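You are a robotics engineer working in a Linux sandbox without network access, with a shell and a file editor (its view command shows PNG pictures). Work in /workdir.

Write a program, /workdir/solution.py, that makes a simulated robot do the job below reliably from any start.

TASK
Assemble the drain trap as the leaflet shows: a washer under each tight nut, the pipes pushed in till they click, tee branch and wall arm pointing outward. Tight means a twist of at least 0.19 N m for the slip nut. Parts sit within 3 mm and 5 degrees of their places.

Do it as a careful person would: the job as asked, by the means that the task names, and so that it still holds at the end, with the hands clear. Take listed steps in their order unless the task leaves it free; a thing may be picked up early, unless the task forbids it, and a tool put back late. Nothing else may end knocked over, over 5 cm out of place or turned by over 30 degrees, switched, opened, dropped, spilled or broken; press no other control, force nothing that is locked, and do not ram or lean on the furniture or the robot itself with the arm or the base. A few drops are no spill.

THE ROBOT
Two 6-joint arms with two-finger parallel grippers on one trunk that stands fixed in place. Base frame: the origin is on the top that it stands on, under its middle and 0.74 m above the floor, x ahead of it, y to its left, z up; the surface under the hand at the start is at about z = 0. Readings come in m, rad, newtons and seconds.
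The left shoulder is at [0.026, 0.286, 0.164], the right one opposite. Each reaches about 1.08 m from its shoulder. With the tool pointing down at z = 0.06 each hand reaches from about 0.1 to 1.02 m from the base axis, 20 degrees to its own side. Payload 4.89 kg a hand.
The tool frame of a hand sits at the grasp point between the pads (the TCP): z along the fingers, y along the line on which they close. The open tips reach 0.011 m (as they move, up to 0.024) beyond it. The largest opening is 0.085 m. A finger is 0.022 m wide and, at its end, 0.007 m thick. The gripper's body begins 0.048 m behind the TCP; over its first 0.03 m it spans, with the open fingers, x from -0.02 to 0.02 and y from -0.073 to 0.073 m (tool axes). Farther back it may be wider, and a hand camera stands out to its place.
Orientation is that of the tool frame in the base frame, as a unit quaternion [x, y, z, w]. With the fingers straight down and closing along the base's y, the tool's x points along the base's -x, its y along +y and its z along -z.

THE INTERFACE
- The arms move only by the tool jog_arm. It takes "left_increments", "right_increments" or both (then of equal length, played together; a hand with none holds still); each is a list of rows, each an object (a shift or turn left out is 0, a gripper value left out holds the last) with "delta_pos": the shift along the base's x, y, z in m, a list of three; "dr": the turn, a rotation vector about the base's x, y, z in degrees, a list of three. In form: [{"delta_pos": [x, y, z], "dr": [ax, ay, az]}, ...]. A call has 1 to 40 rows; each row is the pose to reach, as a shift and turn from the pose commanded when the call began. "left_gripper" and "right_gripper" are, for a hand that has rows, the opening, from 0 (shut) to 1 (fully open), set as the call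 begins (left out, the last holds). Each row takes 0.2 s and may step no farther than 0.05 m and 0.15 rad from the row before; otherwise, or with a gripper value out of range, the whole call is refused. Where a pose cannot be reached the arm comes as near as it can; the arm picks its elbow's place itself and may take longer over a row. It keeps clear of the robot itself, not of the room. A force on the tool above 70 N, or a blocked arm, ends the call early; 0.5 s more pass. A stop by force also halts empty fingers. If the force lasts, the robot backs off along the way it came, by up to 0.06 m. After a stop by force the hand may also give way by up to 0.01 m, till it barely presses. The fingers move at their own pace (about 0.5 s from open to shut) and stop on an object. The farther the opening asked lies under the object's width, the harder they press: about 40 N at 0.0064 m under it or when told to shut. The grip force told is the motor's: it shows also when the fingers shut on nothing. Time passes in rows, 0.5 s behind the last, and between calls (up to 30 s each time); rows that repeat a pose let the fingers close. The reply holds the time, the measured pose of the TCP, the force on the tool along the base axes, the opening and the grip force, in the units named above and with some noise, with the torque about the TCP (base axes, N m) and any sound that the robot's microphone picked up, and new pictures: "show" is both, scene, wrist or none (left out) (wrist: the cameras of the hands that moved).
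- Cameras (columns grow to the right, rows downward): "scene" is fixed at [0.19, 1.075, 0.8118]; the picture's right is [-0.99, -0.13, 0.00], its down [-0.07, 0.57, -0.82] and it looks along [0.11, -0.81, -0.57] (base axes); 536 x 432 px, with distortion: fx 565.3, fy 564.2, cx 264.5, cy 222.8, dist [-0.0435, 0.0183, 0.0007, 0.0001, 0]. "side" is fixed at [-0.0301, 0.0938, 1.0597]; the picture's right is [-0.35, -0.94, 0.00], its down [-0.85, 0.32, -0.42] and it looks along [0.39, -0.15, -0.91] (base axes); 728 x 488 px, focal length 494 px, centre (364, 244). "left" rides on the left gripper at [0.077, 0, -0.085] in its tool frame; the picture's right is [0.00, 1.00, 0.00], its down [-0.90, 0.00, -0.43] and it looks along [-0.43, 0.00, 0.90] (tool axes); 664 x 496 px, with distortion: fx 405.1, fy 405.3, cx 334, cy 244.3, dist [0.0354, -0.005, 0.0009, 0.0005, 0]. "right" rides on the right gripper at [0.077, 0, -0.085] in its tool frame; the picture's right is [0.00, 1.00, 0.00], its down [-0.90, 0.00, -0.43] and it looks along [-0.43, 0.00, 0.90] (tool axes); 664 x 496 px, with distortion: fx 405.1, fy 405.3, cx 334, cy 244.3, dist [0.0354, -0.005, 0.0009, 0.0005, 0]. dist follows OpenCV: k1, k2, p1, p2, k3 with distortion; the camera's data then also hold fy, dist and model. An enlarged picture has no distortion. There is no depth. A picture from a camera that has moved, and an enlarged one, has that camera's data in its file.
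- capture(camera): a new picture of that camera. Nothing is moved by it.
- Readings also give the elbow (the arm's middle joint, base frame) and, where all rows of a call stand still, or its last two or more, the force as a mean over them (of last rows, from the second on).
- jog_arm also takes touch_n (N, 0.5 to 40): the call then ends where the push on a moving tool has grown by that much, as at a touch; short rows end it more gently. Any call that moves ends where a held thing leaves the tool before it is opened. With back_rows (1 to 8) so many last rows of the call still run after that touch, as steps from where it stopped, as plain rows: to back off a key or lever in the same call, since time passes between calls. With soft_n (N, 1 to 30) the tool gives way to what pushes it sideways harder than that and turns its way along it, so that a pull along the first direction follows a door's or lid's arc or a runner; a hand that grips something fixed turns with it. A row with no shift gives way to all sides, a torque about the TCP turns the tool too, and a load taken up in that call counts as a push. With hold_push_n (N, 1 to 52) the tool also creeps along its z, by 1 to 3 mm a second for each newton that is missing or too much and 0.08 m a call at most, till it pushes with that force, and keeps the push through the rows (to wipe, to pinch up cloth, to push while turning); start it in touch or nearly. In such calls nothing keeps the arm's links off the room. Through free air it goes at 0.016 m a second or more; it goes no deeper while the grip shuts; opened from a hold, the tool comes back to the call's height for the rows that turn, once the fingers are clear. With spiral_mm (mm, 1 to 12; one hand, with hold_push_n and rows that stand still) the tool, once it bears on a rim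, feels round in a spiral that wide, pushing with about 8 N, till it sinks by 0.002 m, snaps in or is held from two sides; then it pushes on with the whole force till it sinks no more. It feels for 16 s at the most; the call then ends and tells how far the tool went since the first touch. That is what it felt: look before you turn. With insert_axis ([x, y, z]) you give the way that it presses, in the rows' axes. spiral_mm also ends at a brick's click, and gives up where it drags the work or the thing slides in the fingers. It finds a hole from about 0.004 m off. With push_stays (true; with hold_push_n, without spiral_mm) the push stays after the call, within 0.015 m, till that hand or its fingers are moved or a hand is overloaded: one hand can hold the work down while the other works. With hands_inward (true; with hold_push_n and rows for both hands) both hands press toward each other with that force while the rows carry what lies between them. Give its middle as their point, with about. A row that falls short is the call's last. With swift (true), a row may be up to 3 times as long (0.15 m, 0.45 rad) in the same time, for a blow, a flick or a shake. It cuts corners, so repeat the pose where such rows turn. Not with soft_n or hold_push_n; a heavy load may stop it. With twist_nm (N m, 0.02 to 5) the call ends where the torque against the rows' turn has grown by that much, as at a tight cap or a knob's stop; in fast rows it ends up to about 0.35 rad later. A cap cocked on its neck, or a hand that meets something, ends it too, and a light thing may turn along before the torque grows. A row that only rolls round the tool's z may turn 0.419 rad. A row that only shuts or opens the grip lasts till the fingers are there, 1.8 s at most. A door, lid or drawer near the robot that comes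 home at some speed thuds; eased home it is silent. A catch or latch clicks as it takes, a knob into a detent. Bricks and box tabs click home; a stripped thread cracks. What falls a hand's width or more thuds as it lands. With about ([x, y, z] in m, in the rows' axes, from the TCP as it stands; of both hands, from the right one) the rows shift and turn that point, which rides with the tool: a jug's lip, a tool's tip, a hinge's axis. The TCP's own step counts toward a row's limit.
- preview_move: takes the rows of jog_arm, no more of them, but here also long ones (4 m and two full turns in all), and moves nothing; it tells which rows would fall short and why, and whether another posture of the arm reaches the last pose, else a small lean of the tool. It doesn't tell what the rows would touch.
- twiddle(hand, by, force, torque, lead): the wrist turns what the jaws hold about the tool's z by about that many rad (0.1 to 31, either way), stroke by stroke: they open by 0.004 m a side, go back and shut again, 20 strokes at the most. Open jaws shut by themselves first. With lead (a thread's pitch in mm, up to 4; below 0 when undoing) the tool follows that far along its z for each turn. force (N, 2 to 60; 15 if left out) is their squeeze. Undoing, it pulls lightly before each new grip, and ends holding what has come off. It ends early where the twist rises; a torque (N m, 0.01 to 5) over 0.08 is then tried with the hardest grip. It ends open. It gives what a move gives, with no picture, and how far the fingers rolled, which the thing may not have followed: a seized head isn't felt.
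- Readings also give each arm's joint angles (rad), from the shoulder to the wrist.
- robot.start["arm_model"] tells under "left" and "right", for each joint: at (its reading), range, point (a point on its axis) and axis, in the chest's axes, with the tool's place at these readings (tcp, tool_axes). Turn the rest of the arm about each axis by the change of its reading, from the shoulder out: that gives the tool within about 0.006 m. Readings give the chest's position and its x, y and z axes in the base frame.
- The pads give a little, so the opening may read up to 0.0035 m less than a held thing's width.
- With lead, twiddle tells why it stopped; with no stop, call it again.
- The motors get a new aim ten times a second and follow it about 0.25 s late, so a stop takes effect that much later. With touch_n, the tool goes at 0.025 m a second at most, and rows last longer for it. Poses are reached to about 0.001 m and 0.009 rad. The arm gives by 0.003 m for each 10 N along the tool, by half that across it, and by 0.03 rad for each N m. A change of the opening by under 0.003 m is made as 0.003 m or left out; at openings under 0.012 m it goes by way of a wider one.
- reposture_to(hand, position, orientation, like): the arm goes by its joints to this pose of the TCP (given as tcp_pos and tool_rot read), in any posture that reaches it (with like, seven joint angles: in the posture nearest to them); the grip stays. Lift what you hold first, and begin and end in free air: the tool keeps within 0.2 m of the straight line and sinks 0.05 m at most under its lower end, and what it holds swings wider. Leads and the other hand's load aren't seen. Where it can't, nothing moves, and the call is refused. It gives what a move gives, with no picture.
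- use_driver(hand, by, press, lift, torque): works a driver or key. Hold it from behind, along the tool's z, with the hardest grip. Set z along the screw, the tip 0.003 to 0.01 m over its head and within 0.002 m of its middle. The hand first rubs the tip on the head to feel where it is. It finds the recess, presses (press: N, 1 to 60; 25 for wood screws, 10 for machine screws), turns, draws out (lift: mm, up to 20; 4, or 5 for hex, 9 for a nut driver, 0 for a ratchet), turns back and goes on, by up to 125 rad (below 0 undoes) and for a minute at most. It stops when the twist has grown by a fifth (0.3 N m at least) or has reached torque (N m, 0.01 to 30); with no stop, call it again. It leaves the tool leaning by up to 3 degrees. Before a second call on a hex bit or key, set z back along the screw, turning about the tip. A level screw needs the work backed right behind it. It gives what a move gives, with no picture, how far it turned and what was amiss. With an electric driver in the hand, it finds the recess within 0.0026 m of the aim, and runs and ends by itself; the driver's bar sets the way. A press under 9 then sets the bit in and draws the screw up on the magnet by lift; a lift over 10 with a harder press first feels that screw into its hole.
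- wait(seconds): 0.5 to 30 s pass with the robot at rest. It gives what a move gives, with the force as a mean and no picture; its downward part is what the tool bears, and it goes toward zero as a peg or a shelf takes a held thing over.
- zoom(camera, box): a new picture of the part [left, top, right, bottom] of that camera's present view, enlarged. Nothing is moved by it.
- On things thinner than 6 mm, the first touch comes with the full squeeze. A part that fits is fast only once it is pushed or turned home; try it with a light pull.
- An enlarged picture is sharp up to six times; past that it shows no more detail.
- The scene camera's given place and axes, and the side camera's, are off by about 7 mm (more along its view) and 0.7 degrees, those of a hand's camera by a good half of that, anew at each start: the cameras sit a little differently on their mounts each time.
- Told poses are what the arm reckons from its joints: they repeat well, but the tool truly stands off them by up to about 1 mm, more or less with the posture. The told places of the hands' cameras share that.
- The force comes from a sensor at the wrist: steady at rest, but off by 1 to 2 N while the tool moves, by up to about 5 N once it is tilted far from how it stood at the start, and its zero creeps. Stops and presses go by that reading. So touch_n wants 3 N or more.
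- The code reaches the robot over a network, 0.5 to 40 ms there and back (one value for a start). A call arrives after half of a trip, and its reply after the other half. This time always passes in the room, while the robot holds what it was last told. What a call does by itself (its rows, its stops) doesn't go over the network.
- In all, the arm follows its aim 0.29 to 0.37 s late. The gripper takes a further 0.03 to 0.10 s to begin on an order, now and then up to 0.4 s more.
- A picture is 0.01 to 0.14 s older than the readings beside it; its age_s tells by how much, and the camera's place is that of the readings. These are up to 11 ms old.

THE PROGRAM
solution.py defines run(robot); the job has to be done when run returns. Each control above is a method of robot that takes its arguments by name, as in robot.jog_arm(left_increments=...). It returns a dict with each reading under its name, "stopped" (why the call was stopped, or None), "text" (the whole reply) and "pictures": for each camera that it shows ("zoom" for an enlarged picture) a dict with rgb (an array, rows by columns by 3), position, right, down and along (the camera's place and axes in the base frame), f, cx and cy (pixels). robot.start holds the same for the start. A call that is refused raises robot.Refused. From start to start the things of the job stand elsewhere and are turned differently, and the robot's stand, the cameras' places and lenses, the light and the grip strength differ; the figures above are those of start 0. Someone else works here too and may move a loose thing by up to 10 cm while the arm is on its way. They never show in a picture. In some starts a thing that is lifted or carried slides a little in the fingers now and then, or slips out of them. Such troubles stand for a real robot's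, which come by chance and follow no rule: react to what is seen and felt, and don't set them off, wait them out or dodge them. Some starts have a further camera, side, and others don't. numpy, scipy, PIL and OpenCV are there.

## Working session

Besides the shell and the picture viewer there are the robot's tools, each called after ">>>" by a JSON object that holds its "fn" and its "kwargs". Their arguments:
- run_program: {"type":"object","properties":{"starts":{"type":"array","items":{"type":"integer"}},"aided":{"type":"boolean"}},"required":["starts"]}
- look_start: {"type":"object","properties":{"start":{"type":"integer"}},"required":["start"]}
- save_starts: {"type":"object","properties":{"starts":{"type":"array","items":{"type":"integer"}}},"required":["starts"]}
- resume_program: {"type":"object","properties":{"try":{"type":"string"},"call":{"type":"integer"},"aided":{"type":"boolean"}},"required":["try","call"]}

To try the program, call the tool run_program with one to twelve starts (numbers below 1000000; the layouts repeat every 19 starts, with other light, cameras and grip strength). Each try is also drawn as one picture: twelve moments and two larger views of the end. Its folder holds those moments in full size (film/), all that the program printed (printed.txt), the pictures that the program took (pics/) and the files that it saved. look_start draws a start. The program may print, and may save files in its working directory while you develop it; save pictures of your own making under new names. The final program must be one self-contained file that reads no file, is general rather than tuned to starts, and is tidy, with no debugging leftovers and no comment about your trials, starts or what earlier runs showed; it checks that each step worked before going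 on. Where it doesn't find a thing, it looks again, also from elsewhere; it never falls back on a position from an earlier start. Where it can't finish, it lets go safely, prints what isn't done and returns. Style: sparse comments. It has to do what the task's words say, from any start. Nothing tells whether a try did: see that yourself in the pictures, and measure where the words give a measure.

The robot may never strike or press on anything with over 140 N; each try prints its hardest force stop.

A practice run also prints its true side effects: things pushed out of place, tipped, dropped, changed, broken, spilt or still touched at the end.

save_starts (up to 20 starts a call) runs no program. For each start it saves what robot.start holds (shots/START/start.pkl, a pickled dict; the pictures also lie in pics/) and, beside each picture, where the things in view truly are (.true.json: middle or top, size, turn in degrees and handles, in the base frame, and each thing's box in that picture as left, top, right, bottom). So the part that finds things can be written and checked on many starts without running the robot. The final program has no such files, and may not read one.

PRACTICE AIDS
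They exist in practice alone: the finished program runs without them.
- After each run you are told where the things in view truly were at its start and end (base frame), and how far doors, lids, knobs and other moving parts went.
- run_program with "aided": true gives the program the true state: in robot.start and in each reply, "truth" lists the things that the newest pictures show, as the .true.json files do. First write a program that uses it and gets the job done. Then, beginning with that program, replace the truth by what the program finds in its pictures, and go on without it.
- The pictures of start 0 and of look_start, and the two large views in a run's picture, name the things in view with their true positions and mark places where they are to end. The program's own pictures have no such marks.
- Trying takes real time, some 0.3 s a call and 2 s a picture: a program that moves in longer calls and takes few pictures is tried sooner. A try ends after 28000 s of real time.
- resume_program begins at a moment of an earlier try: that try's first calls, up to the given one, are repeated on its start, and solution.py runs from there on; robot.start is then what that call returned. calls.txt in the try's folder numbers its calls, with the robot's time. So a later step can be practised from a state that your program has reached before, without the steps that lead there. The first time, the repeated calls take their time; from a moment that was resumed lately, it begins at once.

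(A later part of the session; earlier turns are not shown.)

```bash
cd /workdir && for f in src/[a-i]_*.py; do grep -v '#DEV$' $f | awk -v f=${f:4:1} 'length>120&&length<=130{print f"|"$0}'; done; grep -n "key=lambda [a-z]*: -\?[a-z]*\.share" src/*.py | cut -c1-60; grep -c "np.linalg.norm" src/*.py
```

```text
a|    return float(np.interp(width, [0.02, 0.038, 0.044, 0.052, 0.07, 0.085], [0.0243, 0.0232, 0.0222, 0.0208, 0.0165, 0.011]))
c|        """Middles and radii of the discs along a part's axis and the balls along its branch, and how far they reach up."""
c|        passing = np.sum((self.middle - points) * to, 1, keepdims=True) + 1.05 * self.shape.size * np.linspace(-1, 1, 60)
c|            hidden |= ((h > 0) & (h < length) & (r2 >= inner * (inner + 0.8 * MM)) & (r2 < (outer - 0.4 * MM) ** 2)).any(1)
c|        self.normal = normal * np.sign(np.sum(normal * (pic.project(self.points + 1e-4 * out[self.use]) - self.uv), 1))[:, None]
c|        profile = np.mean([sample(channels(self.pic), lines + t * self.along[:, None]) for t in (-3, -1.5, 0, 1.5, 3)], 0)
c|    """The thing, sought within span (mm) and turn (degrees) of where it is thought to be, and the share of its edges seen."""
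c|        grid = [np.arange(-(r // d), r // d + 1) * d for r, d in zip(reach, (step, step, max(2 * step, reach[2] / 2.01)))]
c|            i, j = np.clip(np.round(points[:2] * far / (far - points[2] - nearer[:, None]) / cell).astype(int) + 40, 0, 80)
c|            scores = np.array([np.einsum('pij,p->ij', windows[at], weight) for at in zip(d, i, j)]) / (weight.sum() + 10)
c|                shift = (np.array(np.unravel_index(scores[s].argmax(), scores.shape[1:])) - k) * cell * (1 - nearer[s] / far)
c|    return max((locate(pics, guess, span=(2, 2, 6), turn=(8, 8, 8), axes=axes) for guess in best), key=lambda thing: thing.share)
d|    """A kind of part, in mm. Its frame has z up its axis and x along its branch; length runs from there to its lower end.
d|           top=(48.5, 22, [(180 + s * a, cost) for s in (1, -1) for a, cost in ((45, 0), (75, 0.5), (105, 1.5), (135, 3))]),
d|                side=(38.1, 60, [(s * a, abs(a - 90) / 10) for s in (1, -1) for a in (80, 90, 100, 110)]), pitches=(0, 8, -8),
e|        return [(p - 0.06 * heading(a), a) for _, p, at in plan.peaks(score, 0.1, 2, 0.04) for a in (yaw[at], yaw[at] + 180)]
e|    """Places on the bench where something of this kind's colour shows, other than in an earlier picture or the known things."""
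e|        change = np.clip(np.minimum(change[..., 1], colour[..., 1]) / 0.25 - 0.5, 0, 1) * (colour[..., 1] > colour[..., 2])
e|        change = np.clip(np.linalg.norm(change, axis=-1) / 0.1 - 0.3, 0, 1) * (np.linalg.norm(colour[..., 1:], axis=-1) < 0.17)
e|    """A fallen part that shows at this place on the bench: lying there, or, if it is a ring, on something in front of it."""
e|    for top in sorted(columns[np.linalg.norm(at(columns[:, 3])[:, :2] - columns[:, :2], axis=1) < columns[:, 2] + 0.01, 3]):
f|            cup, wedge = (*home.p[:2], 0.024, HOLDER_TOP, 0), (*home.world([0.108, 0, 0])[:2], 0.02, home.p[2] - 0.015, 0)
f|        """How awkward a pose is among these columns, or also under them; infinite where it is out of reach or touches."""
f|        p, disc, round_ = np.vstack([posture.forearm(), p]), np.append(np.zeros(9), disc), np.append(np.full(9, 0.06), round_)
f|        near = np.linalg.norm(p[:, None, :2] - columns[:, :2], axis=2) < columns[:, 2] + (disc + round_ + margin)[:, None]
f|        """Takes (cost, poses) options, goes to the first pose of the best one whose poses can all be reached, and returns it."""
f|                    options.append((spread * i + abs(change) / 10 + farther / 0.06 + self.cost(pose, arm.width, columns), [pose]))
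g|        """Whether a grey label covers the middle of this long side of the wooden board; None if the view does not tell."""
g|            self.scene.look(face, 0.28, -8, wrap(trap.yaw - side * 90 + 55) - 55 + turn + np.array([0, -20, 20, -40, 40]))
g|        """Looks the bench over for the parts as they are laid out. Each must show in two views, which tells its height."""
g|                        other.kind is part.kind and other.share > 0.85 and flat(other.p - part.p) < 0.015 for other in seen):
g|        for pitch, turns in ((25, (0, -30, 30, -60, 60, -100, 100, -140, 140)), (5, (-90, 90, -60, 60, -130, 130, 180, -180, 0))):
g|        guesses, ray = (rivals(pics[0], part, 0.03), pics[0].p - part.middle) if part.kind.is_pipe else (tilts(part), part.ray)
g|        board = locate([arm.picture()], Thing(BOARD, scene.trap.p, scene.trap.R), in_the_way, span=(8, 8, 0), turn=(0, 0, 4))
g|        turned = [locate(found.pics, Thing(part.shape, part.p, part.R @ rz(a)), (), span, turn) for a in range(-36, 37, 8)]
g|        return max([found] + [other for other in turned if other.share > found.share + 0.06], key=lambda other: other.share)
h|                cost = 16 + 15 * (part.tilt < 15) + abs(roll) / 4 + layings(held)[0][0] + 60 * flat(pose.p - part.middle)
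h|        pitches += [(pitch, kind.side, cost + 15 * (part.tilt < 30)) for pitch, cost in ((55, 8), (65, 7), (75, 9), (90, 13))]
h|    grips = [(grip_round(kind, offset, pitch), cost + extra) for pitch, way, cost in pitches for offset, extra in way[2]]
h|        tips = [pose.world(np.column_stack([x, sign * (opening / 2 + y), 0 * x + tip_reach(opening)])) for sign in (1, -1)]
h|            cost += (np.linalg.norm(pose.lean) / 25) ** 2 + 20 * pose.R[2, 1] ** 2 + (self.snags(part, pose) if fallen else 0)
h|            pose = pose.moved(vec(*place + 0.02 * on_edge * part.axis[:2], TRAY_FLOOR) - vec(*part.middle[:2], part.bottom))
h|        arm.move(pose.moved(0.02 * UP), step=0.005, touch_n=5) and arm.move(pose.moved(-0.008 * UP), step=0.002, touch_n=3)
h|        """Draws the closed fingertips, held about along the axis, through the easiest of the (cost, start, end) strokes."""
h|            cost += 12 * np.linalg.norm(np.cross(axis, pose.R[:, 2])) + yaw % 180 / 45 + scene.cost(start, 0, columns, under=True)
h|        """Tips over a ring that stands on its edge; toward its lower end it comes to lie upright. Returns it as it should lie."""
h|        """Lowers the held part by travel to its end, feeling for the opening if it lands on a rim, but not so far that the
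h|            on_rim = not arm.move(above(travel - 0.006), step=0.001, touch_n=touch) and gap() > travel - min(0.004, travel / 2)
h|            if seen.share < 0.45 and kind is NUT and locate(seen.pics, Thing(SOCKET, mouth.p), held, (8, 8, 1)).share > 0.7:
h|            self.arm.move(holding(scene.held, Thing(None, end - 0.005 * UP, rz(yaw)), self.arm.aim.yaw), step=0.004, touch_n=3)
i|            self.hand.pick(kind, in_the_way or [part for part in parts if part.shape is kind.fallen] or parts, self.bound_for)
i|                scene.look(expected.middle, 0.2, 15, self.arm.aim.yaw + turn + np.array([0, -30, 30, -70, 70, -120, 120]))
i|            if arm.clicks > clicks or arm.stopped or arm.force[2] - zero > 38 or (loaded_at or 0) - arm.pose.p[2] > 0.007:
i|            offs = [(off, 2 * abs(off)) for off in (0, 8, -8)] + [(off, 17 + abs(off) / 8) for off in range(-120, 121, 15)]
i|            yaw = self.place(seat, [(goal.yaw + off, cost / (1 + 4 * hand.grip.sideways)) for off, cost in offs if kind.keyed])
i|        while scene.held or (hidden := [part for part in scene.loose if part.kind is not WALL_ARM and awkwardness(part) > 8]):
src/c_fit.py:340:    return max((locate(pics, guess, span=(2
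src/g_eyes.py:158:            yield from sorted(parts, key=l
src/g_eyes.py:173:        scene.loose += sorted((part for pa
src/g_eyes.py:198:        return max([found] + [other for ot
src/g_eyes.py:211:            best = max((locate(part.pics, 
src/a_core.py:3
src/b_arm.py:5
src/c_fit.py:9
src/d_shapes.py:0
src/dev.py:0
src/e_find.py:4
src/f_scene.py:5
src/g_eyes.py:2
src/h_hand.py:4
src/i_job.py:1
```

```bash
cd /workdir && wc -l src/*.py && cat build.sh final.sh && cp -r src src_v6 && cat src/a_core.py src/dev.py src/b_arm.py
```

```text
   158 src/a_core.py
   159 src/b_arm.py
   340 src/c_fit.py
   122 src/d_shapes.py
     4 src/dev.py
   171 src/e_find.py
   186 src/f_scene.py
   217 src/g_eyes.py
   349 src/h_hand.py
   312 src/i_job.py
  2018 total
cat src/a_core.py src/dev.py src/b_arm.py src/c_fit.py src/d_shapes.py src/e_find.py src/f_scene.py src/g_eyes.py src/h_hand.py src/i_job.py $1 > solution.py; python3 -c "import solution"
cat src/a_core.py src/b_arm.py src/c_fit.py src/d_shapes.py src/e_find.py src/f_scene.py src/g_eyes.py src/h_hand.py src/i_job.py | grep -v '#DEV$' > ${1:-solution.py}
from contextlib import contextmanager, suppress
from itertools import product

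import numpy as np
import cv2
from numpy.lib.stride_tricks import sliding_window_view
from scipy.ndimage import gaussian_filter
from scipy.optimize import least_squares
from scipy.spatial.transform import Rotation as Rot

MM = 0.001
UP = np.array([0.0, 0.0, 1.0])
DOWN = np.diag([-1.0, 1.0, -1.0])
CAM_AT = np.array([0.077, 0.0, -0.085])
CAM_TILT = np.radians(25.4)
CAM_AXES = np.array([[0, 1, 0], [-np.cos(CAM_TILT), 0, -np.sin(CAM_TILT)], [-np.sin(CAM_TILT), 0, np.cos(CAM_TILT)]]).T
FULL_OPEN = 0.085
BENCH_X, BENCH_Y = (0.05, 0.52), (-0.62, 0.58)
MAST = [(0.0, 0.0, 0.04, 1.2, 0.0), (0.04, 0.0, 0.04, 0.11, 0.0)]
OTHER_BASE = np.array([0.06, -0.42, 0.147])
SHELF_X, SHELF_Z = 0.38, 0.635
MAX_ROLL = 169.0
ON_EDGE = 56.0


def rot(v):
    return cv2.Rodrigues(np.asarray(v, float))[0]


def ry(deg):
    return rot([0, np.radians(deg), 0])


def rz(deg):
    return rot([0, 0, np.radians(deg)])


def heading(deg):
    return rz(deg)[:, 0]


def bearing(v):
    return float(np.degrees(np.arctan2(v[1], v[0])))


def wrap(deg):
    return (deg + 180.0) % 360.0 - 180.0


def unit(v):
    return v / np.linalg.norm(v)


def vec(x, y, z):
    return np.array([x, y, z], float)


def flat(v):
    return float(np.hypot(v[0], v[1]))


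def tip_reach(width):
    """How far the fingertips stand beyond the TCP at this opening."""
    return float(np.interp(width, [0.02, 0.038, 0.044, 0.052, 0.07, 0.085], [0.0243, 0.0232, 0.0222, 0.0208, 0.0165, 0.011]))


class Pose:
    """A tool pose: pointing down, turned by yaw (degrees, unwrapped), then leant about the base's x and y (degrees)."""

    def __init__(self, p, yaw=0.0, lean=(0.0, 0.0)):
        self.p = np.array(p, float)
        self.yaw = float(yaw)
        self.lean = np.array(lean, float)
        self.R = rot(np.radians([*self.lean, 0.0])) @ rz(self.yaw) @ DOWN
        self.sideways = np.hypot(*self.lean) > 42

    @staticmethod
    def of(p, R, near_yaw):
        axis = np.cross(-UP, R[:, 2])
        size = np.linalg.norm(axis)
        lean = axis * (np.arctan2(size, -R[2, 2]) / size if size > 1e-9 else 1.0)
        yaw = bearing((rot(-lean) @ R @ DOWN)[:, 0])
        return Pose(p, near_yaw + wrap(yaw - near_yaw), np.degrees(lean[:2]))

    @staticmethod
    def pitched(p, yaw, pitch):
        """A positive pitch brings the hand's camera up on top."""
        return Pose(p, yaw, pitch * rz(yaw)[:2, 1])

    def spun(self):
        """This pose at each yaw that the wrist may have for it."""
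        return [Pose(self.p, yaw, self.lean) for yaw in wrap(self.yaw) + np.array([-360, 0, 360]) if -290 < yaw < 200]

    def moved(self, d):
        return Pose(self.p + d, self.yaw, self.lean)

    def at(self, z):
        return Pose([self.p[0], self.p[1], z], self.yaw, self.lean)

    def toward(self, other, t):
        return Pose(self.p + t * (other.p - self.p), self.yaw + t * (other.yaw - self.yaw),
                    self.lean + t * (other.lean - self.lean))

    def turn_to(self, other):
        return np.radians(abs(other.yaw - self.yaw) + np.linalg.norm(other.lean - self.lean))

    def world(self, local):
        return self.p + np.asarray(local) @ self.R.T

    def local(self, world):
        return (np.asarray(world) - self.p) @ self.R


def looking_at(target, yaw, dist, pitch=25.0):
    """The tool pose that has the target in the middle of the hand's picture; at pitch 25 the view is straight down."""
    pose = Pose.pitched(target, yaw, pitch)
    return pose.moved(-pose.R @ (CAM_AT + dist * CAM_AXES[:, 2]))


class Picture:
    def __init__(self, data, mount, fingers):
        self.fingers = fingers
        self.rgb = np.asarray(data['rgb'])
        self.h, self.w = self.rgb.shape[:2]
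        self.f = np.array([data['f'], data.get('fy', data['f'])], float)
        self.c = np.array([data['cx'], data['cy']], float)
        self.dist = np.array(data['dist'], float) if 'dist' in data else None
        self.told_p = np.array(data['position'], float)
        u, _, vt = np.linalg.svd(np.array([data['right'], data['down'], data['along']], float).T)
        self.told_R = u @ vt
        self.correct(mount)
        self.channels = None

    def correct(self, mount):
        self.p = self.told_p + self.told_R @ mount[:3]
        self.R = self.told_R @ rot(mount[3:])

    def project(self, points):
        d = (np.asarray(points) - self.p) @ self.R
        n = d[..., :2] / np.maximum(d[..., 2:], 1e-3)
        if self.dist is not None:
            k1, k2, p1, p2, k3 = self.dist
            x, y = np.clip(n[..., 0], -1.6, 1.6), np.clip(n[..., 1], -1.6, 1.6)
            r2 = x * x + y * y
            k = 1 + r2 * (k1 + r2 * (k2 + r2 * k3))
            n = np.stack([x * k + 2 * p1 * x * y + p2 * (r2 + 2 * x * x),
                          y * k + p1 * (r2 + 2 * y * y) + 2 * p2 * x * y], -1)
        return n * self.f + self.c

    def scale(self, point):
        return self.f[0] / max((np.asarray(point) - self.p) @ self.R[:, 2], 1e-3)

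    def inside(self, uv, margin=2):
        return ((uv[..., 0] >= margin) & (uv[..., 0] < self.w - margin)
                & (uv[..., 1] >= margin) & (uv[..., 1] < self.h - margin))

    def shows(self, points, margin=2):
        return self.inside(self.project(points), margin) & ~self.fingers.hides(self.p, points)
import time  #DEV
np.set_printoptions(suppress=True, linewidth=200, precision=1)  #DEV
def note(*a): print(*a, file=open('log.txt', 'a'), flush=True)  #DEV
def show(t): return '%s y%.1f ' % (t.p * 1e3, t.yaw) + ('l%s' % t.lean if hasattr(t, 'lean') else 't%.1f s%.2f' % (t.tilt, getattr(t, 'share', 0)))  #DEV


class Trouble(Exception):
    """A step did not work out; it may be tried again."""


class Missing(Trouble):
    def __init__(self, kind, hint=None):
        super().__init__(f'the {kind.name} is not to be found')
        self.kind, self.hint = kind, hint


class Shifted(Trouble):
    def __init__(self):
        super().__init__('the trap is not where it was')


class Posture:
    """How an arm stands at a tool pose: the places of its joints, the wrist's roll (degrees) and the stretch."""

    def __init__(self, arm, pose):
        z, shoulder = pose.R[:, 2], arm.shoulder
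        self.wrist = wrist = pose.p - 0.242 * z
        azimuth = bearing(wrist - shoulder) + arm.side * np.degrees(np.arcsin(min(0.134 / flat(wrist - shoulder), 1)))
        across = heading(azimuth + 90)
        link = unit(np.cross(z, across))
        self.roll = pose.yaw - azimuth
        self.roll += wrap(np.degrees(np.arctan2(-link @ pose.R[:, 1], -link @ pose.R[:, 0])) - self.roll)
        self.offset = arm.side * 0.134 * across
        self.end = wrist - 0.1 * link + self.offset
        self.stretch = np.linalg.norm(self.end - shoulder)
        along = (self.end - shoulder) / self.stretch
        c = np.clip((0.425 ** 2 + self.stretch ** 2 - 0.392 ** 2) / (2 * 0.425 * self.stretch), -1, 1)
        self.elbow = shoulder + 0.425 * (c * along + np.sqrt(1 - c * c) * np.cross(along, across))
        self.shoulder = shoulder

    def forearm(self):
        return np.vstack([np.linspace(self.end, self.elbow, 8), (self.end + self.wrist) / 2])

    def upper_arm(self):
        return np.vstack([np.linspace(self.shoulder * [1, 1, 0], self.shoulder, 5), self.shoulder - np.outer([0.4, 0.8, 1.2], self.offset),
                          np.linspace(self.shoulder, self.elbow, 9) - self.offset])


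class Arm:
    def __init__(self, robot, name):
        self.robot, self.name = robot, name
        self.side = 1.0 if name == 'left' else -1.0
        self.mount, self.clicks = np.zeros(6), 0
        self.lens = robot.start['pictures'][name]
        self.shoulder = np.add(robot.start['arm_model'][name]['point'][0], robot.start['chest position'])
        self.read(robot.start)
        self.resume()

    def read(self, reply):
        n = self.name
        joints = reply[n + '_joint angles']
        self.pose = Pose.of(reply[n + '_tcp_pos'], Rot.from_quat(reply[n + '_tool_rot']).as_matrix(),
                            self.side * np.degrees(joints[6] - joints[0]))
        self.force = np.array(reply.get(n + '_mean force', reply[n + '_wrist_force']))
        self.torque = np.array(reply[n + '_torque'])
        self.width = reply[n + '_grip_width']
        self.stopped = reply.get('stopped')
        self.clicks += 'snap' in str(reply.get('heard'))
        self.reply = reply  #DEV
        if reply.get('heard') or self.stopped and 'as was asked' not in self.stopped and 'twist at' not in self.stopped: note('  ! t%.0f' % reply['clock'], reply.get('heard'), '|', (self.stopped or '')[:130], show(self.pose))  #DEV

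    def resume(self):
        """Rows count from the commanded pose, which after a stop is known only by the readings."""
        self.aim, self.readings = self.pose, 1

    def rows(self, poses):
        rows, last = [], np.zeros(3)
        for pose in poses:
            turn = Rot.from_matrix(pose.R @ self.aim.R.T).as_rotvec(degrees=True)
            if np.linalg.norm(turn - last) > 180:
                turn -= 360 * unit(turn)
            rows.append({'delta_pos': (pose.p - self.aim.p).tolist(), 'dr': turn.tolist()})
            last = turn
        return {self.name + '_increments': rows}

    def call(self, control, **arguments):
        try:
            return getattr(self.robot, control)(**arguments)
        except self.robot.Refused as refusal:
            raise Trouble(f'the robot refused a call: {refusal}')

    def jog(self, poses, opening=None, **options):
        if opening is not None:
            options[self.name + '_gripper'] = float(np.clip(opening / FULL_OPEN, 0, 1))
        self.read(self.call('jog_arm', **self.rows(poses), **options))
        self.aim = poses[-1]
        if np.linalg.norm(self.pose.p - self.aim.p) > 0.025 or self.pose.turn_to(self.aim) > 0.15:
            self.stopped = self.stopped or 'out of reach'
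        if self.stopped or 'hold_push_n' in options:
            self.resume()

    def twiddle(self, by, lead):
        self.read(self.call('twiddle', hand=self.name, by=by, force=15, torque=0.3, lead=lead))
        self.resume()
        note(' twiddle', show(self.pose), self.reply.get('fingers rolled'), self.reply.get('strokes'))  #DEV
        return 'twist' in str(self.stopped)

    def steps(self, way, step, turn):
        poses, last = [], self.aim
        for pose in way:
            n = int(np.ceil(max(np.linalg.norm(pose.p - last.p) / step, last.turn_to(pose) / turn, 1e-3)))
            poses += [last.toward(pose, (i + 1) / n) for i in range(n)]
            last = pose
        return poses

    def move(self, *way, step=0.03, turn=0.13, opening=None, **options):
        poses = self.steps(way, step, turn) + [way[-1]] * 2
        n = 40 if self.aim.turn_to(way[-1]) < 2.6 else 20
        for i in range(0, len(poses), n):
            self.jog(poses[i:i + n], opening, **options)
            if self.stopped:
                return False
        return True

    def go(self, *way, **options):
        """Moves through free air to the end of the way."""
        for _ in range(3):
            if not self.move(*way, **options):
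                raise Trouble('the arm was stopped on its way')
            off = np.linalg.norm(self.pose.p - self.aim.p)
            if off < 1.5 * MM and self.pose.turn_to(self.aim) < 0.02:
                self.readings = min(self.readings + 1, 5)
                self.aim = self.aim.toward(self.pose, 1 / self.readings)
                return
            self.resume()
            way = way[-1:]
        if off > 3 * MM:
            raise Trouble('the arm fell short of its goal')

    def shift(self, d, **options):
        return self.move(self.aim.moved(d), **options)

    def grip(self, opening):
        self.jog([self.aim] * 5, opening)

    def can(self, *way):
        text = self.call('preview_move', **self.rows(self.steps(way, 1.0, 1.5)))['text']
        self.why = text  #DEV
        return 'fall short' not in text

    def shot(self, data):
        return Picture(data, self.mount, Fingers(self.pose, self.width))

    def picture(self):
        return self.shot(self.robot.capture(camera=self.name)['pictures'][self.name])

    def zoom(self, centre, radius):
        R = self.pose.R @ CAM_AXES
        view = self.shot(dict(self.lens, position=self.pose.world(CAM_AT), right=R[:, 0], down=R[:, 1], along=R[:, 2]))
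        half = np.clip(radius * view.scale(centre), view.h / 12, view.h / 2) * np.array([view.w / view.h, 1.0])
        uv = np.clip(view.project(centre), half, [view.w, view.h] - half)
        box = [int(round(v)) for v in (*(uv - half), *(uv + half))]
        return self.shot(self.robot.zoom(camera=self.name, box=box)['pictures']['zoom'])
```

```bash
cd /workdir && cat -n src/c_fit.py
```

```text
     1	
     2	
     3	def sample(image, uv):
     4	    uv = np.asarray(uv, np.float32)
     5	    rows = uv.reshape(-1, uv.shape[-2], 2)
     6	    out = cv2.remap(image, rows[..., 0].copy(), rows[..., 1].copy(), cv2.INTER_LINEAR, borderMode=cv2.BORDER_REPLICATE)
     7	    return out.reshape(uv.shape[:-1] + image.shape[2:])
     8	
     9	
    10	def channels(pic):
    11	    """Logarithm of brightness, redness and yellowness; shade changes only the first."""
    12	    if pic.channels is None:
    13	        rgb = cv2.GaussianBlur(pic.rgb.astype(np.float32), (0, 0), 1.0)
    14	        r, g, b = (np.log(rgb[..., i] + 12.0) for i in range(3))
    15	        pic.channels = np.dstack([np.log(rgb.mean(2) + 12.0), r - g, g - b])
    16	    return pic.channels
    17	
    18	
    19	def grain(image):
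    20	    """The direction across the edge at each place, as a complex number of twice its angle."""
    21	    gx, gy = (cv2.Sobel(image.astype(np.float32), cv2.CV_32F, *d) / 8 for d in ((0, 1), (1, 0)))
    22	    return np.sum((gx + 1j * gy) ** 2, -1) / (np.sum(gx * gx + gy * gy, -1) + 0.02 ** 2)
    23	
    24	
    25	def strength(change, polarity):
    26	    """How well a change of the channels fits an edge; a polarity of zeros takes any change."""
    27	    polarity = polarity.reshape(polarity.shape[:1] + (1,) * (change.ndim - 2) + (3,))
    28	    return np.where(polarity.any(-1), np.sum(change * polarity, -1), np.linalg.norm(change, axis=-1) - 0.01)
    29	
    30	
    31	def frame_of(axis):
    32	    axis = unit(np.asarray(axis, float))
    33	    side = unit(np.cross([0.0, 1.0, 0.0] if abs(axis[1]) < 0.9 else [1.0, 0.0, 0.0], axis))
    34	    return np.stack([side, np.cross(axis, side), axis], 1)
    35	
    36	
    37	ANY, LIGHTER, REDDER, WARMER = np.zeros(3), vec(1, 0, 0), vec(0, 1, 0), vec(0, 0.7, 0.7)
    38	
    39	
    40	class Shape:
    41	    """Edges and bulk of a thing in its own frame, given in mm. A polarity is the change of colour going outward."""
    42	
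    43	    def __init__(self):
    44	        self.blocks, self.tubes = [], []
    45	
    46	    def add(self, points, tangents, out, radius, polarity, outline=0):
    47	        n = len(points)
    48	        self.blocks.append((points * MM, tangents, out, np.full(n, radius * MM), np.tile(polarity, (n, 1)),
    49	                            np.full(n, outline), np.full(n, len(self.blocks))))
    50	        (self.points, self.tangents, self.out, self.radius, self.polarity, self.outline,
    51	         self.block) = map(np.concatenate, zip(*self.blocks))
    52	        self.middle = (self.points.min(0) + self.points.max(0)) / 2
    53	        self.size = float(np.linalg.norm(self.points - self.middle, axis=1).max())
    54	        return self
    55	
    56	    def rim(self, radius, height, polarity=ANY, outline=0, origin=(0, 0, 0), axis=UP, n=60):
    57	        """With outline +1 or -1, only the arc counts whose outward side faces toward or away from the camera."""
    58	        F = frame_of(axis)
    59	        a = (np.arange(n)[:, None] + 0.5) * 2 * np.pi / n
    60	        out = np.cos(a) * F[:, 0] + np.sin(a) * F[:, 1]
    61	        return self.add(origin + height * F[:, 2] + radius * out, np.cross(F[:, 2], out), out, 0, polarity, outline)
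    62	
    63	    def flanks(self, line, radius):
    64	        """The two outlines of a pipe that runs along the line."""
    65	        tangents = np.gradient(line, axis=0)
    66	        tangents /= np.linalg.norm(tangents, axis=1, keepdims=True)
    67	        for sign in (1, -1):
    68	            self.add(line, sign * tangents, tangents, radius, ANY)
    69	        return self
    70	
    71	    def line(self, start, end, out, polarity, outline, n=16):
    72	        points = np.linspace(start, end, 2 * n + 1)[1::2]
    73	        along = unit(np.subtract(end, start))
    74	        return self.add(points, np.tile(along, (n, 1)), np.tile(out, (n, 1)), 0, polarity, outline)
    75	
    76	    def bulk(self, inner, outer, start, end):
    77	        start, end = np.array(start) * MM, np.array(end) * MM
    78	        self.tubes.append((start, unit(end - start), np.linalg.norm(end - start), inner * MM, outer * MM))
    79	        return self
    80	
    81	    def pipe(self, radius, start, end, n=16):
    82	        return self.flanks(np.linspace(start, end, 2 * n + 1)[1::2], radius).bulk(0, radius, start, end)
    83	
    84	
    85	class Thing:
    86	    fast = False
    87	
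    88	    def __init__(self, shape, p, R=np.eye(3)):
    89	        self.shape, self.p, self.R = shape, np.array(p, float), R
    90	
    91	    @property
    92	    def kind(self):
    93	        return self.shape.kind
    94	
    95	    @property
    96	    def axis(self):
    97	        return self.R[:, 2]
    98	
    99	    @property
   100	    def yaw(self):
   101	        return bearing(self.R[:, 0])
   102	
   103	    @property
   104	    def tilt(self):
   105	        return float(np.degrees(np.arccos(np.clip(self.R[2, 2], -1, 1))))
   106	
   107	    @property
   108	    def middle(self):
   109	        return self.world(self.shape.middle)
   110	
   111	    @property
   112	    def bottom(self):
   113	        middles, _, rises = self.slices()
   114	        return float(np.min(middles[:, 2] - rises))
   115	
   116	    def turned(self, R):
   117	        return Thing(self.shape, self.middle - R @ self.shape.middle, R)
   118	
   119	    def righted(self):
   120	        """A washer is the same either way up."""
   121	        return self.turned(self.R @ ry(180)) if self.kind is WASHER and self.tilt > 90 else self
   122	
   123	    def slices(self):
   124	        """Middles and radii of the discs along a part's axis and the balls along its branch, and how far they reach up."""
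   125	        x, z, r = self.kind.slices.T
   126	        return self.world(np.column_stack([x, 0 * x, z])), r, r * np.where(x > 0, 1, flat(self.axis))
   127	
   128	    def world(self, local):
   129	        return self.p + np.asarray(local) @ self.R.T
   130	
   131	    def local(self, world):
   132	        return (np.asarray(world) - self.p) @ self.R
   133	
   134	    def on(self, frame):
   135	        return Thing(self.shape, frame.world(self.p), frame.R @ self.R)
   136	
   137	    def within(self, frame):
   138	        return Thing(self.shape, frame.local(self.p), frame.R.T @ self.R)
   139	
   140	    def changed(self, x):
   141	        return Thing(self.shape, self.p + x[:3], rot(x[3:]) @ self.R)
   142	
   143	    def edges(self, eye):
   144	        s = self.shape
   145	        points, tangents, out = self.world(s.points), s.tangents @ self.R.T, s.out @ self.R.T
   146	        round_ = s.radius > 0
   147	        if round_.any():
   148	            t, r = tangents[round_], s.radius[round_, None]
   149	            to = eye - points[round_]
   150	            to -= t * np.sum(to * t, 1, keepdims=True)
   151	            far = np.maximum(np.linalg.norm(to, axis=1, keepdims=True), 1.01 * r)
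   152	            out[round_] = to * r / far ** 2 + np.cross(t, to / far) * np.sqrt(1 - (r / far) ** 2)
   153	            points[round_] += r * out[round_]
   154	        return points, tangents, out
   155	
   156	    def distances(self, points):
   157	        local, gaps = self.local(points), []
   158	        for start, axis, length, _, outer in self.shape.tubes:
   159	            h = (local - start) @ axis
   160	            r = np.linalg.norm(local - start - h[..., None] * axis, axis=-1)
   161	            gaps.append(np.hypot(np.maximum(r - outer, 0), h - np.clip(h, 0, length)))
   162	        return np.min(gaps, 0)
   163	
   164	    def hides(self, eye, points):
   165	        to = (eye - points) / np.linalg.norm(eye - points, axis=1, keepdims=True)
   166	        passing = np.sum((self.middle - points) * to, 1, keepdims=True) + 1.05 * self.shape.size * np.linspace(-1, 1, 60)
   167	        steps = np.hstack([np.tile(np.arange(1.2, 12, 1.2) * MM, (len(points), 1)), np.maximum(passing, 1.2 * MM)])
   168	        local = self.local(points[:, None] + steps[..., None] * to[:, None])
   169	        hidden = np.zeros(len(points), bool)
   170	        for start, axis, length, inner, outer in self.shape.tubes:
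   171	            h = (local - start) @ axis
   172	            r2 = np.sum((local - start) ** 2, -1) - h * h
   173	            hidden |= ((h > 0) & (h < length) & (r2 >= inner * (inner + 0.8 * MM)) & (r2 < (outer - 0.4 * MM) ** 2)).any(1)
   174	        return hidden
   175	
   176	
   177	class Fingers:
   178	    def __init__(self, pose, width):
   179	        self.pose, self.width = pose, width
   180	
   181	    def hides(self, eye, points):
   182	        eye, points = self.pose.local(eye), self.pose.local(points)
   183	        way = np.where(np.abs(points - eye) < 1e-9, 1e-9, points - eye)
   184	        tip, y = tip_reach(self.width) + 1.5 * MM, self.width / 2 - 1.5 * MM
   185	        hidden = np.zeros(points.shape[:-1], bool)
   186	        for low, high in (((-0.0125, y, -0.06), (0.0125, y + 0.011, tip)),
   187	                          ((-0.0125, y, -0.06), (0.0125, y + 0.022, tip - 0.018)),
   188	                          ((-0.02, y - 0.005, -0.08), (0.02, y + 0.036, tip - 0.045))):
   189	            for side in ([1, 1, 1], [1, -1, 1]):
   190	                a, b = (np.multiply(low, side) - eye) / way, (np.multiply(high, side) - eye) / way
   191	                enter, leave = np.minimum(a, b).max(-1), np.maximum(a, b).min(-1)
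   192	                hidden |= (enter < leave) & (enter < 1)
   193	        return hidden
   194	
   195	
   196	class Sight:
   197	    """The edges of a thing as one picture shows them."""
   198	
   199	    def __init__(self, pic, thing, others=()):
   200	        self.pic, self.thing = pic, thing
   201	        points, tangents, out = thing.edges(pic.p)
   202	        use = (thing.shape.outline * np.sum((pic.p - points) * out, 1) >= 0) | ((pic.p - points) @ thing.axis < 0)
   203	        for body in (thing, *others):
   204	            use &= ~body.hides(pic.p, points)
   205	        self.due = int(use.sum())
   206	        self.use = use & pic.shows(points, 4)
   207	        self.points, self.polarity = points[self.use], thing.shape.polarity[self.use]
   208	        self.uv = pic.project(self.points)
   209	        self.along = pic.project(self.points + 1e-4 * tangents[self.use]) - self.uv
   210	        self.along /= np.linalg.norm(self.along, axis=1, keepdims=True) + 1e-12
   211	        normal = self.along[:, ::-1] * [1, -1]
   212	        self.normal = normal * np.sign(np.sum(normal * (pic.project(self.points + 1e-4 * out[self.use]) - self.uv), 1))[:, None]
   213	        self.scale = pic.scale(thing.p)
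   214	
   215	    def scores(self, shifts, blur):
   216	        """How well the edges match under each of the small shifts (m)."""
   217	        if not len(self.uv):
   218	            return np.zeros(len(shifts))
   219	        image = channels(self.pic)
   220	        gap = max(1.0, blur * self.scale)
   221	        if gap > 1.5:
   222	            image = cv2.GaussianBlur(image, (0, 0), 0.7 * gap)
   223	        J = np.stack([self.pic.project(self.points + d) - self.uv for d in np.eye(3) * MM], 1) / MM
   224	        uv = self.uv[:, None] + np.einsum('sk,nkj->nsj', shifts, J)
   225	        change = sample(image, uv + gap * self.normal[:, None]) - sample(image, uv - gap * self.normal[:, None])
   226	        value = strength(change, self.polarity)
   227	        return np.mean(np.sign(value) * np.sqrt(np.minimum(np.abs(value), 0.2)) * self.pic.inside(uv), 0)
   228	
   229	    def match(self, reach):
   230	        """Finds, for each point, the best edge in the picture within reach (m)."""
   231	        self.found, self.weight = self.uv, np.zeros(len(self.uv))
   232	        if not len(self.uv):
   233	            return self
   234	        span = max(2.0, reach * self.scale)
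   235	        s = np.arange(-np.ceil(span) - 1.5, np.ceil(span) + 1.6, 0.5)
   236	        lines = self.uv[:, None] + s[None, :, None] * self.normal[:, None]
   237	        profile = np.mean([sample(channels(self.pic), lines + t * self.along[:, None]) for t in (-3, -1.5, 0, 1.5, 3)], 0)
   238	        slope = strength(profile[:, 4:] - profile[:, :-4], self.polarity)
   239	        s = s[2:-2]
   240	        peak = (slope[:, 1:-1] >= slope[:, :-2]) & (slope[:, 1:-1] > slope[:, 2:])
   241	        merit = np.where(peak, np.sqrt(np.clip(slope[:, 1:-1], 0, 0.25)), 0) * np.exp(-0.5 * (s[1:-1] / span) ** 2)
   242	        i, k = np.arange(len(merit)), merit.argmax(1) + 1
   243	        a, b, c = slope[i, k - 1], slope[i, k], slope[i, k + 1]
   244	        offset = s[k] + 0.25 * (a - c) / np.minimum(a - 2 * b + c, -1e-9)
   245	        self.found = self.uv + np.clip(offset, -span, span)[:, None] * self.normal
   246	        self.weight = np.clip((b - 0.012) / 0.06, 0, 1) * (merit.max(1) > 0)
   247	        return self
   248	
   249	    def misses(self, thing):
   250	        uv = self.pic.project(thing.edges(self.pic.p)[0][self.use])
   251	        return np.sum((uv - self.found) * self.normal, 1) / self.scale
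   252	
   253	
   254	class Fit:
   255	    """Fits the n numbers of model(x), which yields (picture, thing, things in the way), to the edges in the pictures.
   256	    The numbers are scaled so that 1 is a likely size."""
   257	
   258	    def __init__(self, model, n, reaches=(1.2, 0.8, 0.5, 0.4, 0.4), x=None):
   259	        x = np.zeros(n) if x is None else np.array(x, float)
   260	        for reach in np.array(reaches) * MM:
   261	            sights = [Sight(*seen).match(reach) for seen in model(x)]
   262	            weight = np.concatenate([s.weight for s in sights])
   263	
   264	            def misses(v):
   265	                return np.concatenate([s.misses(seen[1]) for s, seen in zip(sights, model(v))])
   266	
   267	            r0 = misses(x)
   268	            J = np.stack([(misses(x + d) - r0) / 1e-3 for d in np.eye(n) * 1e-3], 1)
   269	            step = np.zeros(n)
   270	            for soft in max(reach, 1.5 / min(s.scale for s in sights)) * np.array([1, 0.5, 0.3, 0.25, 0.25]):
   271	                w = weight / (1 + ((r0 + J @ step) / soft) ** 2) ** 2 / (0.5 * MM) ** 2
   272	                step = -np.linalg.solve(J.T @ (w[:, None] * J) + np.eye(n), J.T @ (w * r0) + x)
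   273	            x = x + step
   274	        self.x, self.sights = x, sights
   275	        self.miss = misses(x)
   276	        limit = np.concatenate([np.full(len(s.uv), max(0.25 * MM, 0.7 / s.scale)) for s in sights])
   277	        self.good = (weight > 0.1) & (np.abs(self.miss) < limit)
   278	        self.share = self.good.sum() / max(len(weight), 0.6 * sum(s.due for s in sights), 1)
   279	
   280	
   281	def locate(pics, thing, others=(), span=(6, 6, 0), turn=(0, 0, 0), axes=np.eye(3)):
   282	    """The thing, sought within span (mm) and turn (degrees) of where it is thought to be, and the share of its edges seen."""
   283	    span = np.array(span, float) * MM
   284	    spread = np.concatenate([np.maximum(span, 0.02 * MM), np.radians(np.maximum(turn, 0.01))])
   285	    start = thing
   286	    for reach in (span, np.minimum(span, span.max() / 6)):
   287	        step = max(reach.max() / 9, 0.25 * MM)
   288	        grid = [np.arange(-(r // d), r // d + 1) * d for r, d in zip(reach, (step, step, max(2 * step, reach[2] / 2.01)))]
   289	        shifts = np.stack(np.meshgrid(*grid), -1).reshape(-1, 3) @ axes.T
   290	        best = sum(Sight(pic, start, others).scores(shifts, 0.6 * step) for pic in pics).argmax()
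   291	        start = Thing(thing.shape, start.p + shifts[best], thing.R)
   292	
   293	    def placed(x):
   294	        return thing.changed(((x * spread).reshape(2, 3) @ axes.T).ravel())
   295	
   296	    first = np.concatenate([(start.p - thing.p) @ axes, np.zeros(3)]) / spread
   297	    wide = (4.0, 2.0) if max(turn) > 2 and thing.shape.size > 0.032 else ()
   298	    fit = Fit(lambda x: [(pic, placed(x), others) for pic in pics], 6, wide + (1.2, 0.8, 0.5, 0.4, 0.4), first)
   299	    found = placed(fit.x)
   300	    found.share, found.pics = fit.share, pics
   301	    found.fit = fit  #DEV
   302	    return found
   303	
   304	
   305	def sweep(pic, guess, reach):
   306	    """The poses, out of all that a part may have that rests about there, whose outlines fit the picture best."""
   307	    shape, middle = guess.shape, guess.middle
   308	    F, far, cell = frame_of(pic.p - middle), np.linalg.norm(pic.p - middle), shape.size / 32
   309	    k = int(reach / cell)
   310	    places = middle + np.moveaxis(np.mgrid[-k - 40:k + 41, -k - 40:k + 41], 0, -1) * cell @ F[:, :2].T
   311	    image = sample(cv2.GaussianBlur(channels(pic), (0, 0), 0.4 * cell * pic.scale(middle)), pic.project(places))
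   312	    across = grain(image) * pic.shows(places)
   313	    maps = np.array([gaussian_filter((across * np.exp(-2j * np.pi * d / 16)).real, 1.0) for d in range(16)], np.float32)
   314	    windows = sliding_window_view(maps, (2 * k + 1, 2 * k + 1), (1, 2))
   315	    spins, found = np.array([rz(spin) for spin in range(0, 360, 6)]), []
   316	    for tilt in range(0, 181, 15):
   317	        for roll in np.linspace(0, 360, int(24 * np.sin(np.radians(tilt))) * shape.kind.keyed + 1, endpoint=False):
   318	            thing = Thing(shape, -shape.middle).turned(ry(tilt) @ rz(roll))
   319	            points, tangents, _ = thing.edges(far * UP)
   320	            use = np.flatnonzero(~thing.hides(far * UP, points))[::2]
   321	            nearer = (guess.bottom - middle[2] - np.min(F[2] @ spins @ points.T, 1)) / F[2, 2]
   322	            points, tangents = (np.moveaxis(spins @ v[use].T, 1, 0) for v in (points, tangents))
   323	            i, j = np.clip(np.round(points[:2] * far / (far - points[2] - nearer[:, None]) / cell).astype(int) + 40, 0, 80)
   324	            d = np.round(np.arctan2(tangents[1], tangents[0]) * 16 / np.pi + 8).astype(int) % 16
   325	            weight = np.hypot(*tangents[:2, 0]).astype(np.float32)
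   326	            scores = np.array([np.einsum('pij,p->ij', windows[at], weight) for at in zip(d, i, j)]) / (weight.sum() + 10)
   327	            best = scores.max((1, 2))
   328	            for s in best.argmax(), np.argmax(best - (np.abs(wrap(6 * (np.arange(60) - best.argmax()))) < 80)):
   329	                shift = (np.array(np.unravel_index(scores[s].argmax(), scores.shape[1:])) - k) * cell * (1 - nearer[s] / far)
   330	                found.append((scores[s].max(), thing.on(Thing(None, middle + F @ [*shift, nearer[s]], F @ spins[s]))))
   331	    return [thing for _, thing in sorted(found, key=lambda pair: -pair[0])[:14 if shape.kind.keyed else 9]]
   332	
   333	
   334	def likeliest(pics, guesses, span, axes):
   335	    """The best of these guesses at how a thing lies, each sought within span (mm)."""
   336	    grid = [np.arange(-(r // d), r // d + 1) * d for r, d in zip(span, (1.5, 1.5, 6 / len(pics)))]
   337	    shifts = np.stack(np.meshgrid(*grid), -1).reshape(-1, 3) @ axes.T * MM
   338	    scores = np.array([sum(Sight(pic, guess).scores(shifts, MM) for pic in pics) for guess in guesses])
   339	    best = [Thing(guesses[i].shape, guesses[i].p + shifts[scores[i].argmax()], guesses[i].R) for i in np.argsort(-scores.max(1))[:5]]
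   340	    return max((locate(pics, guess, span=(2, 2, 6), turn=(8, 8, 8), axes=axes) for guess in best), key=lambda thing: thing.share)
```

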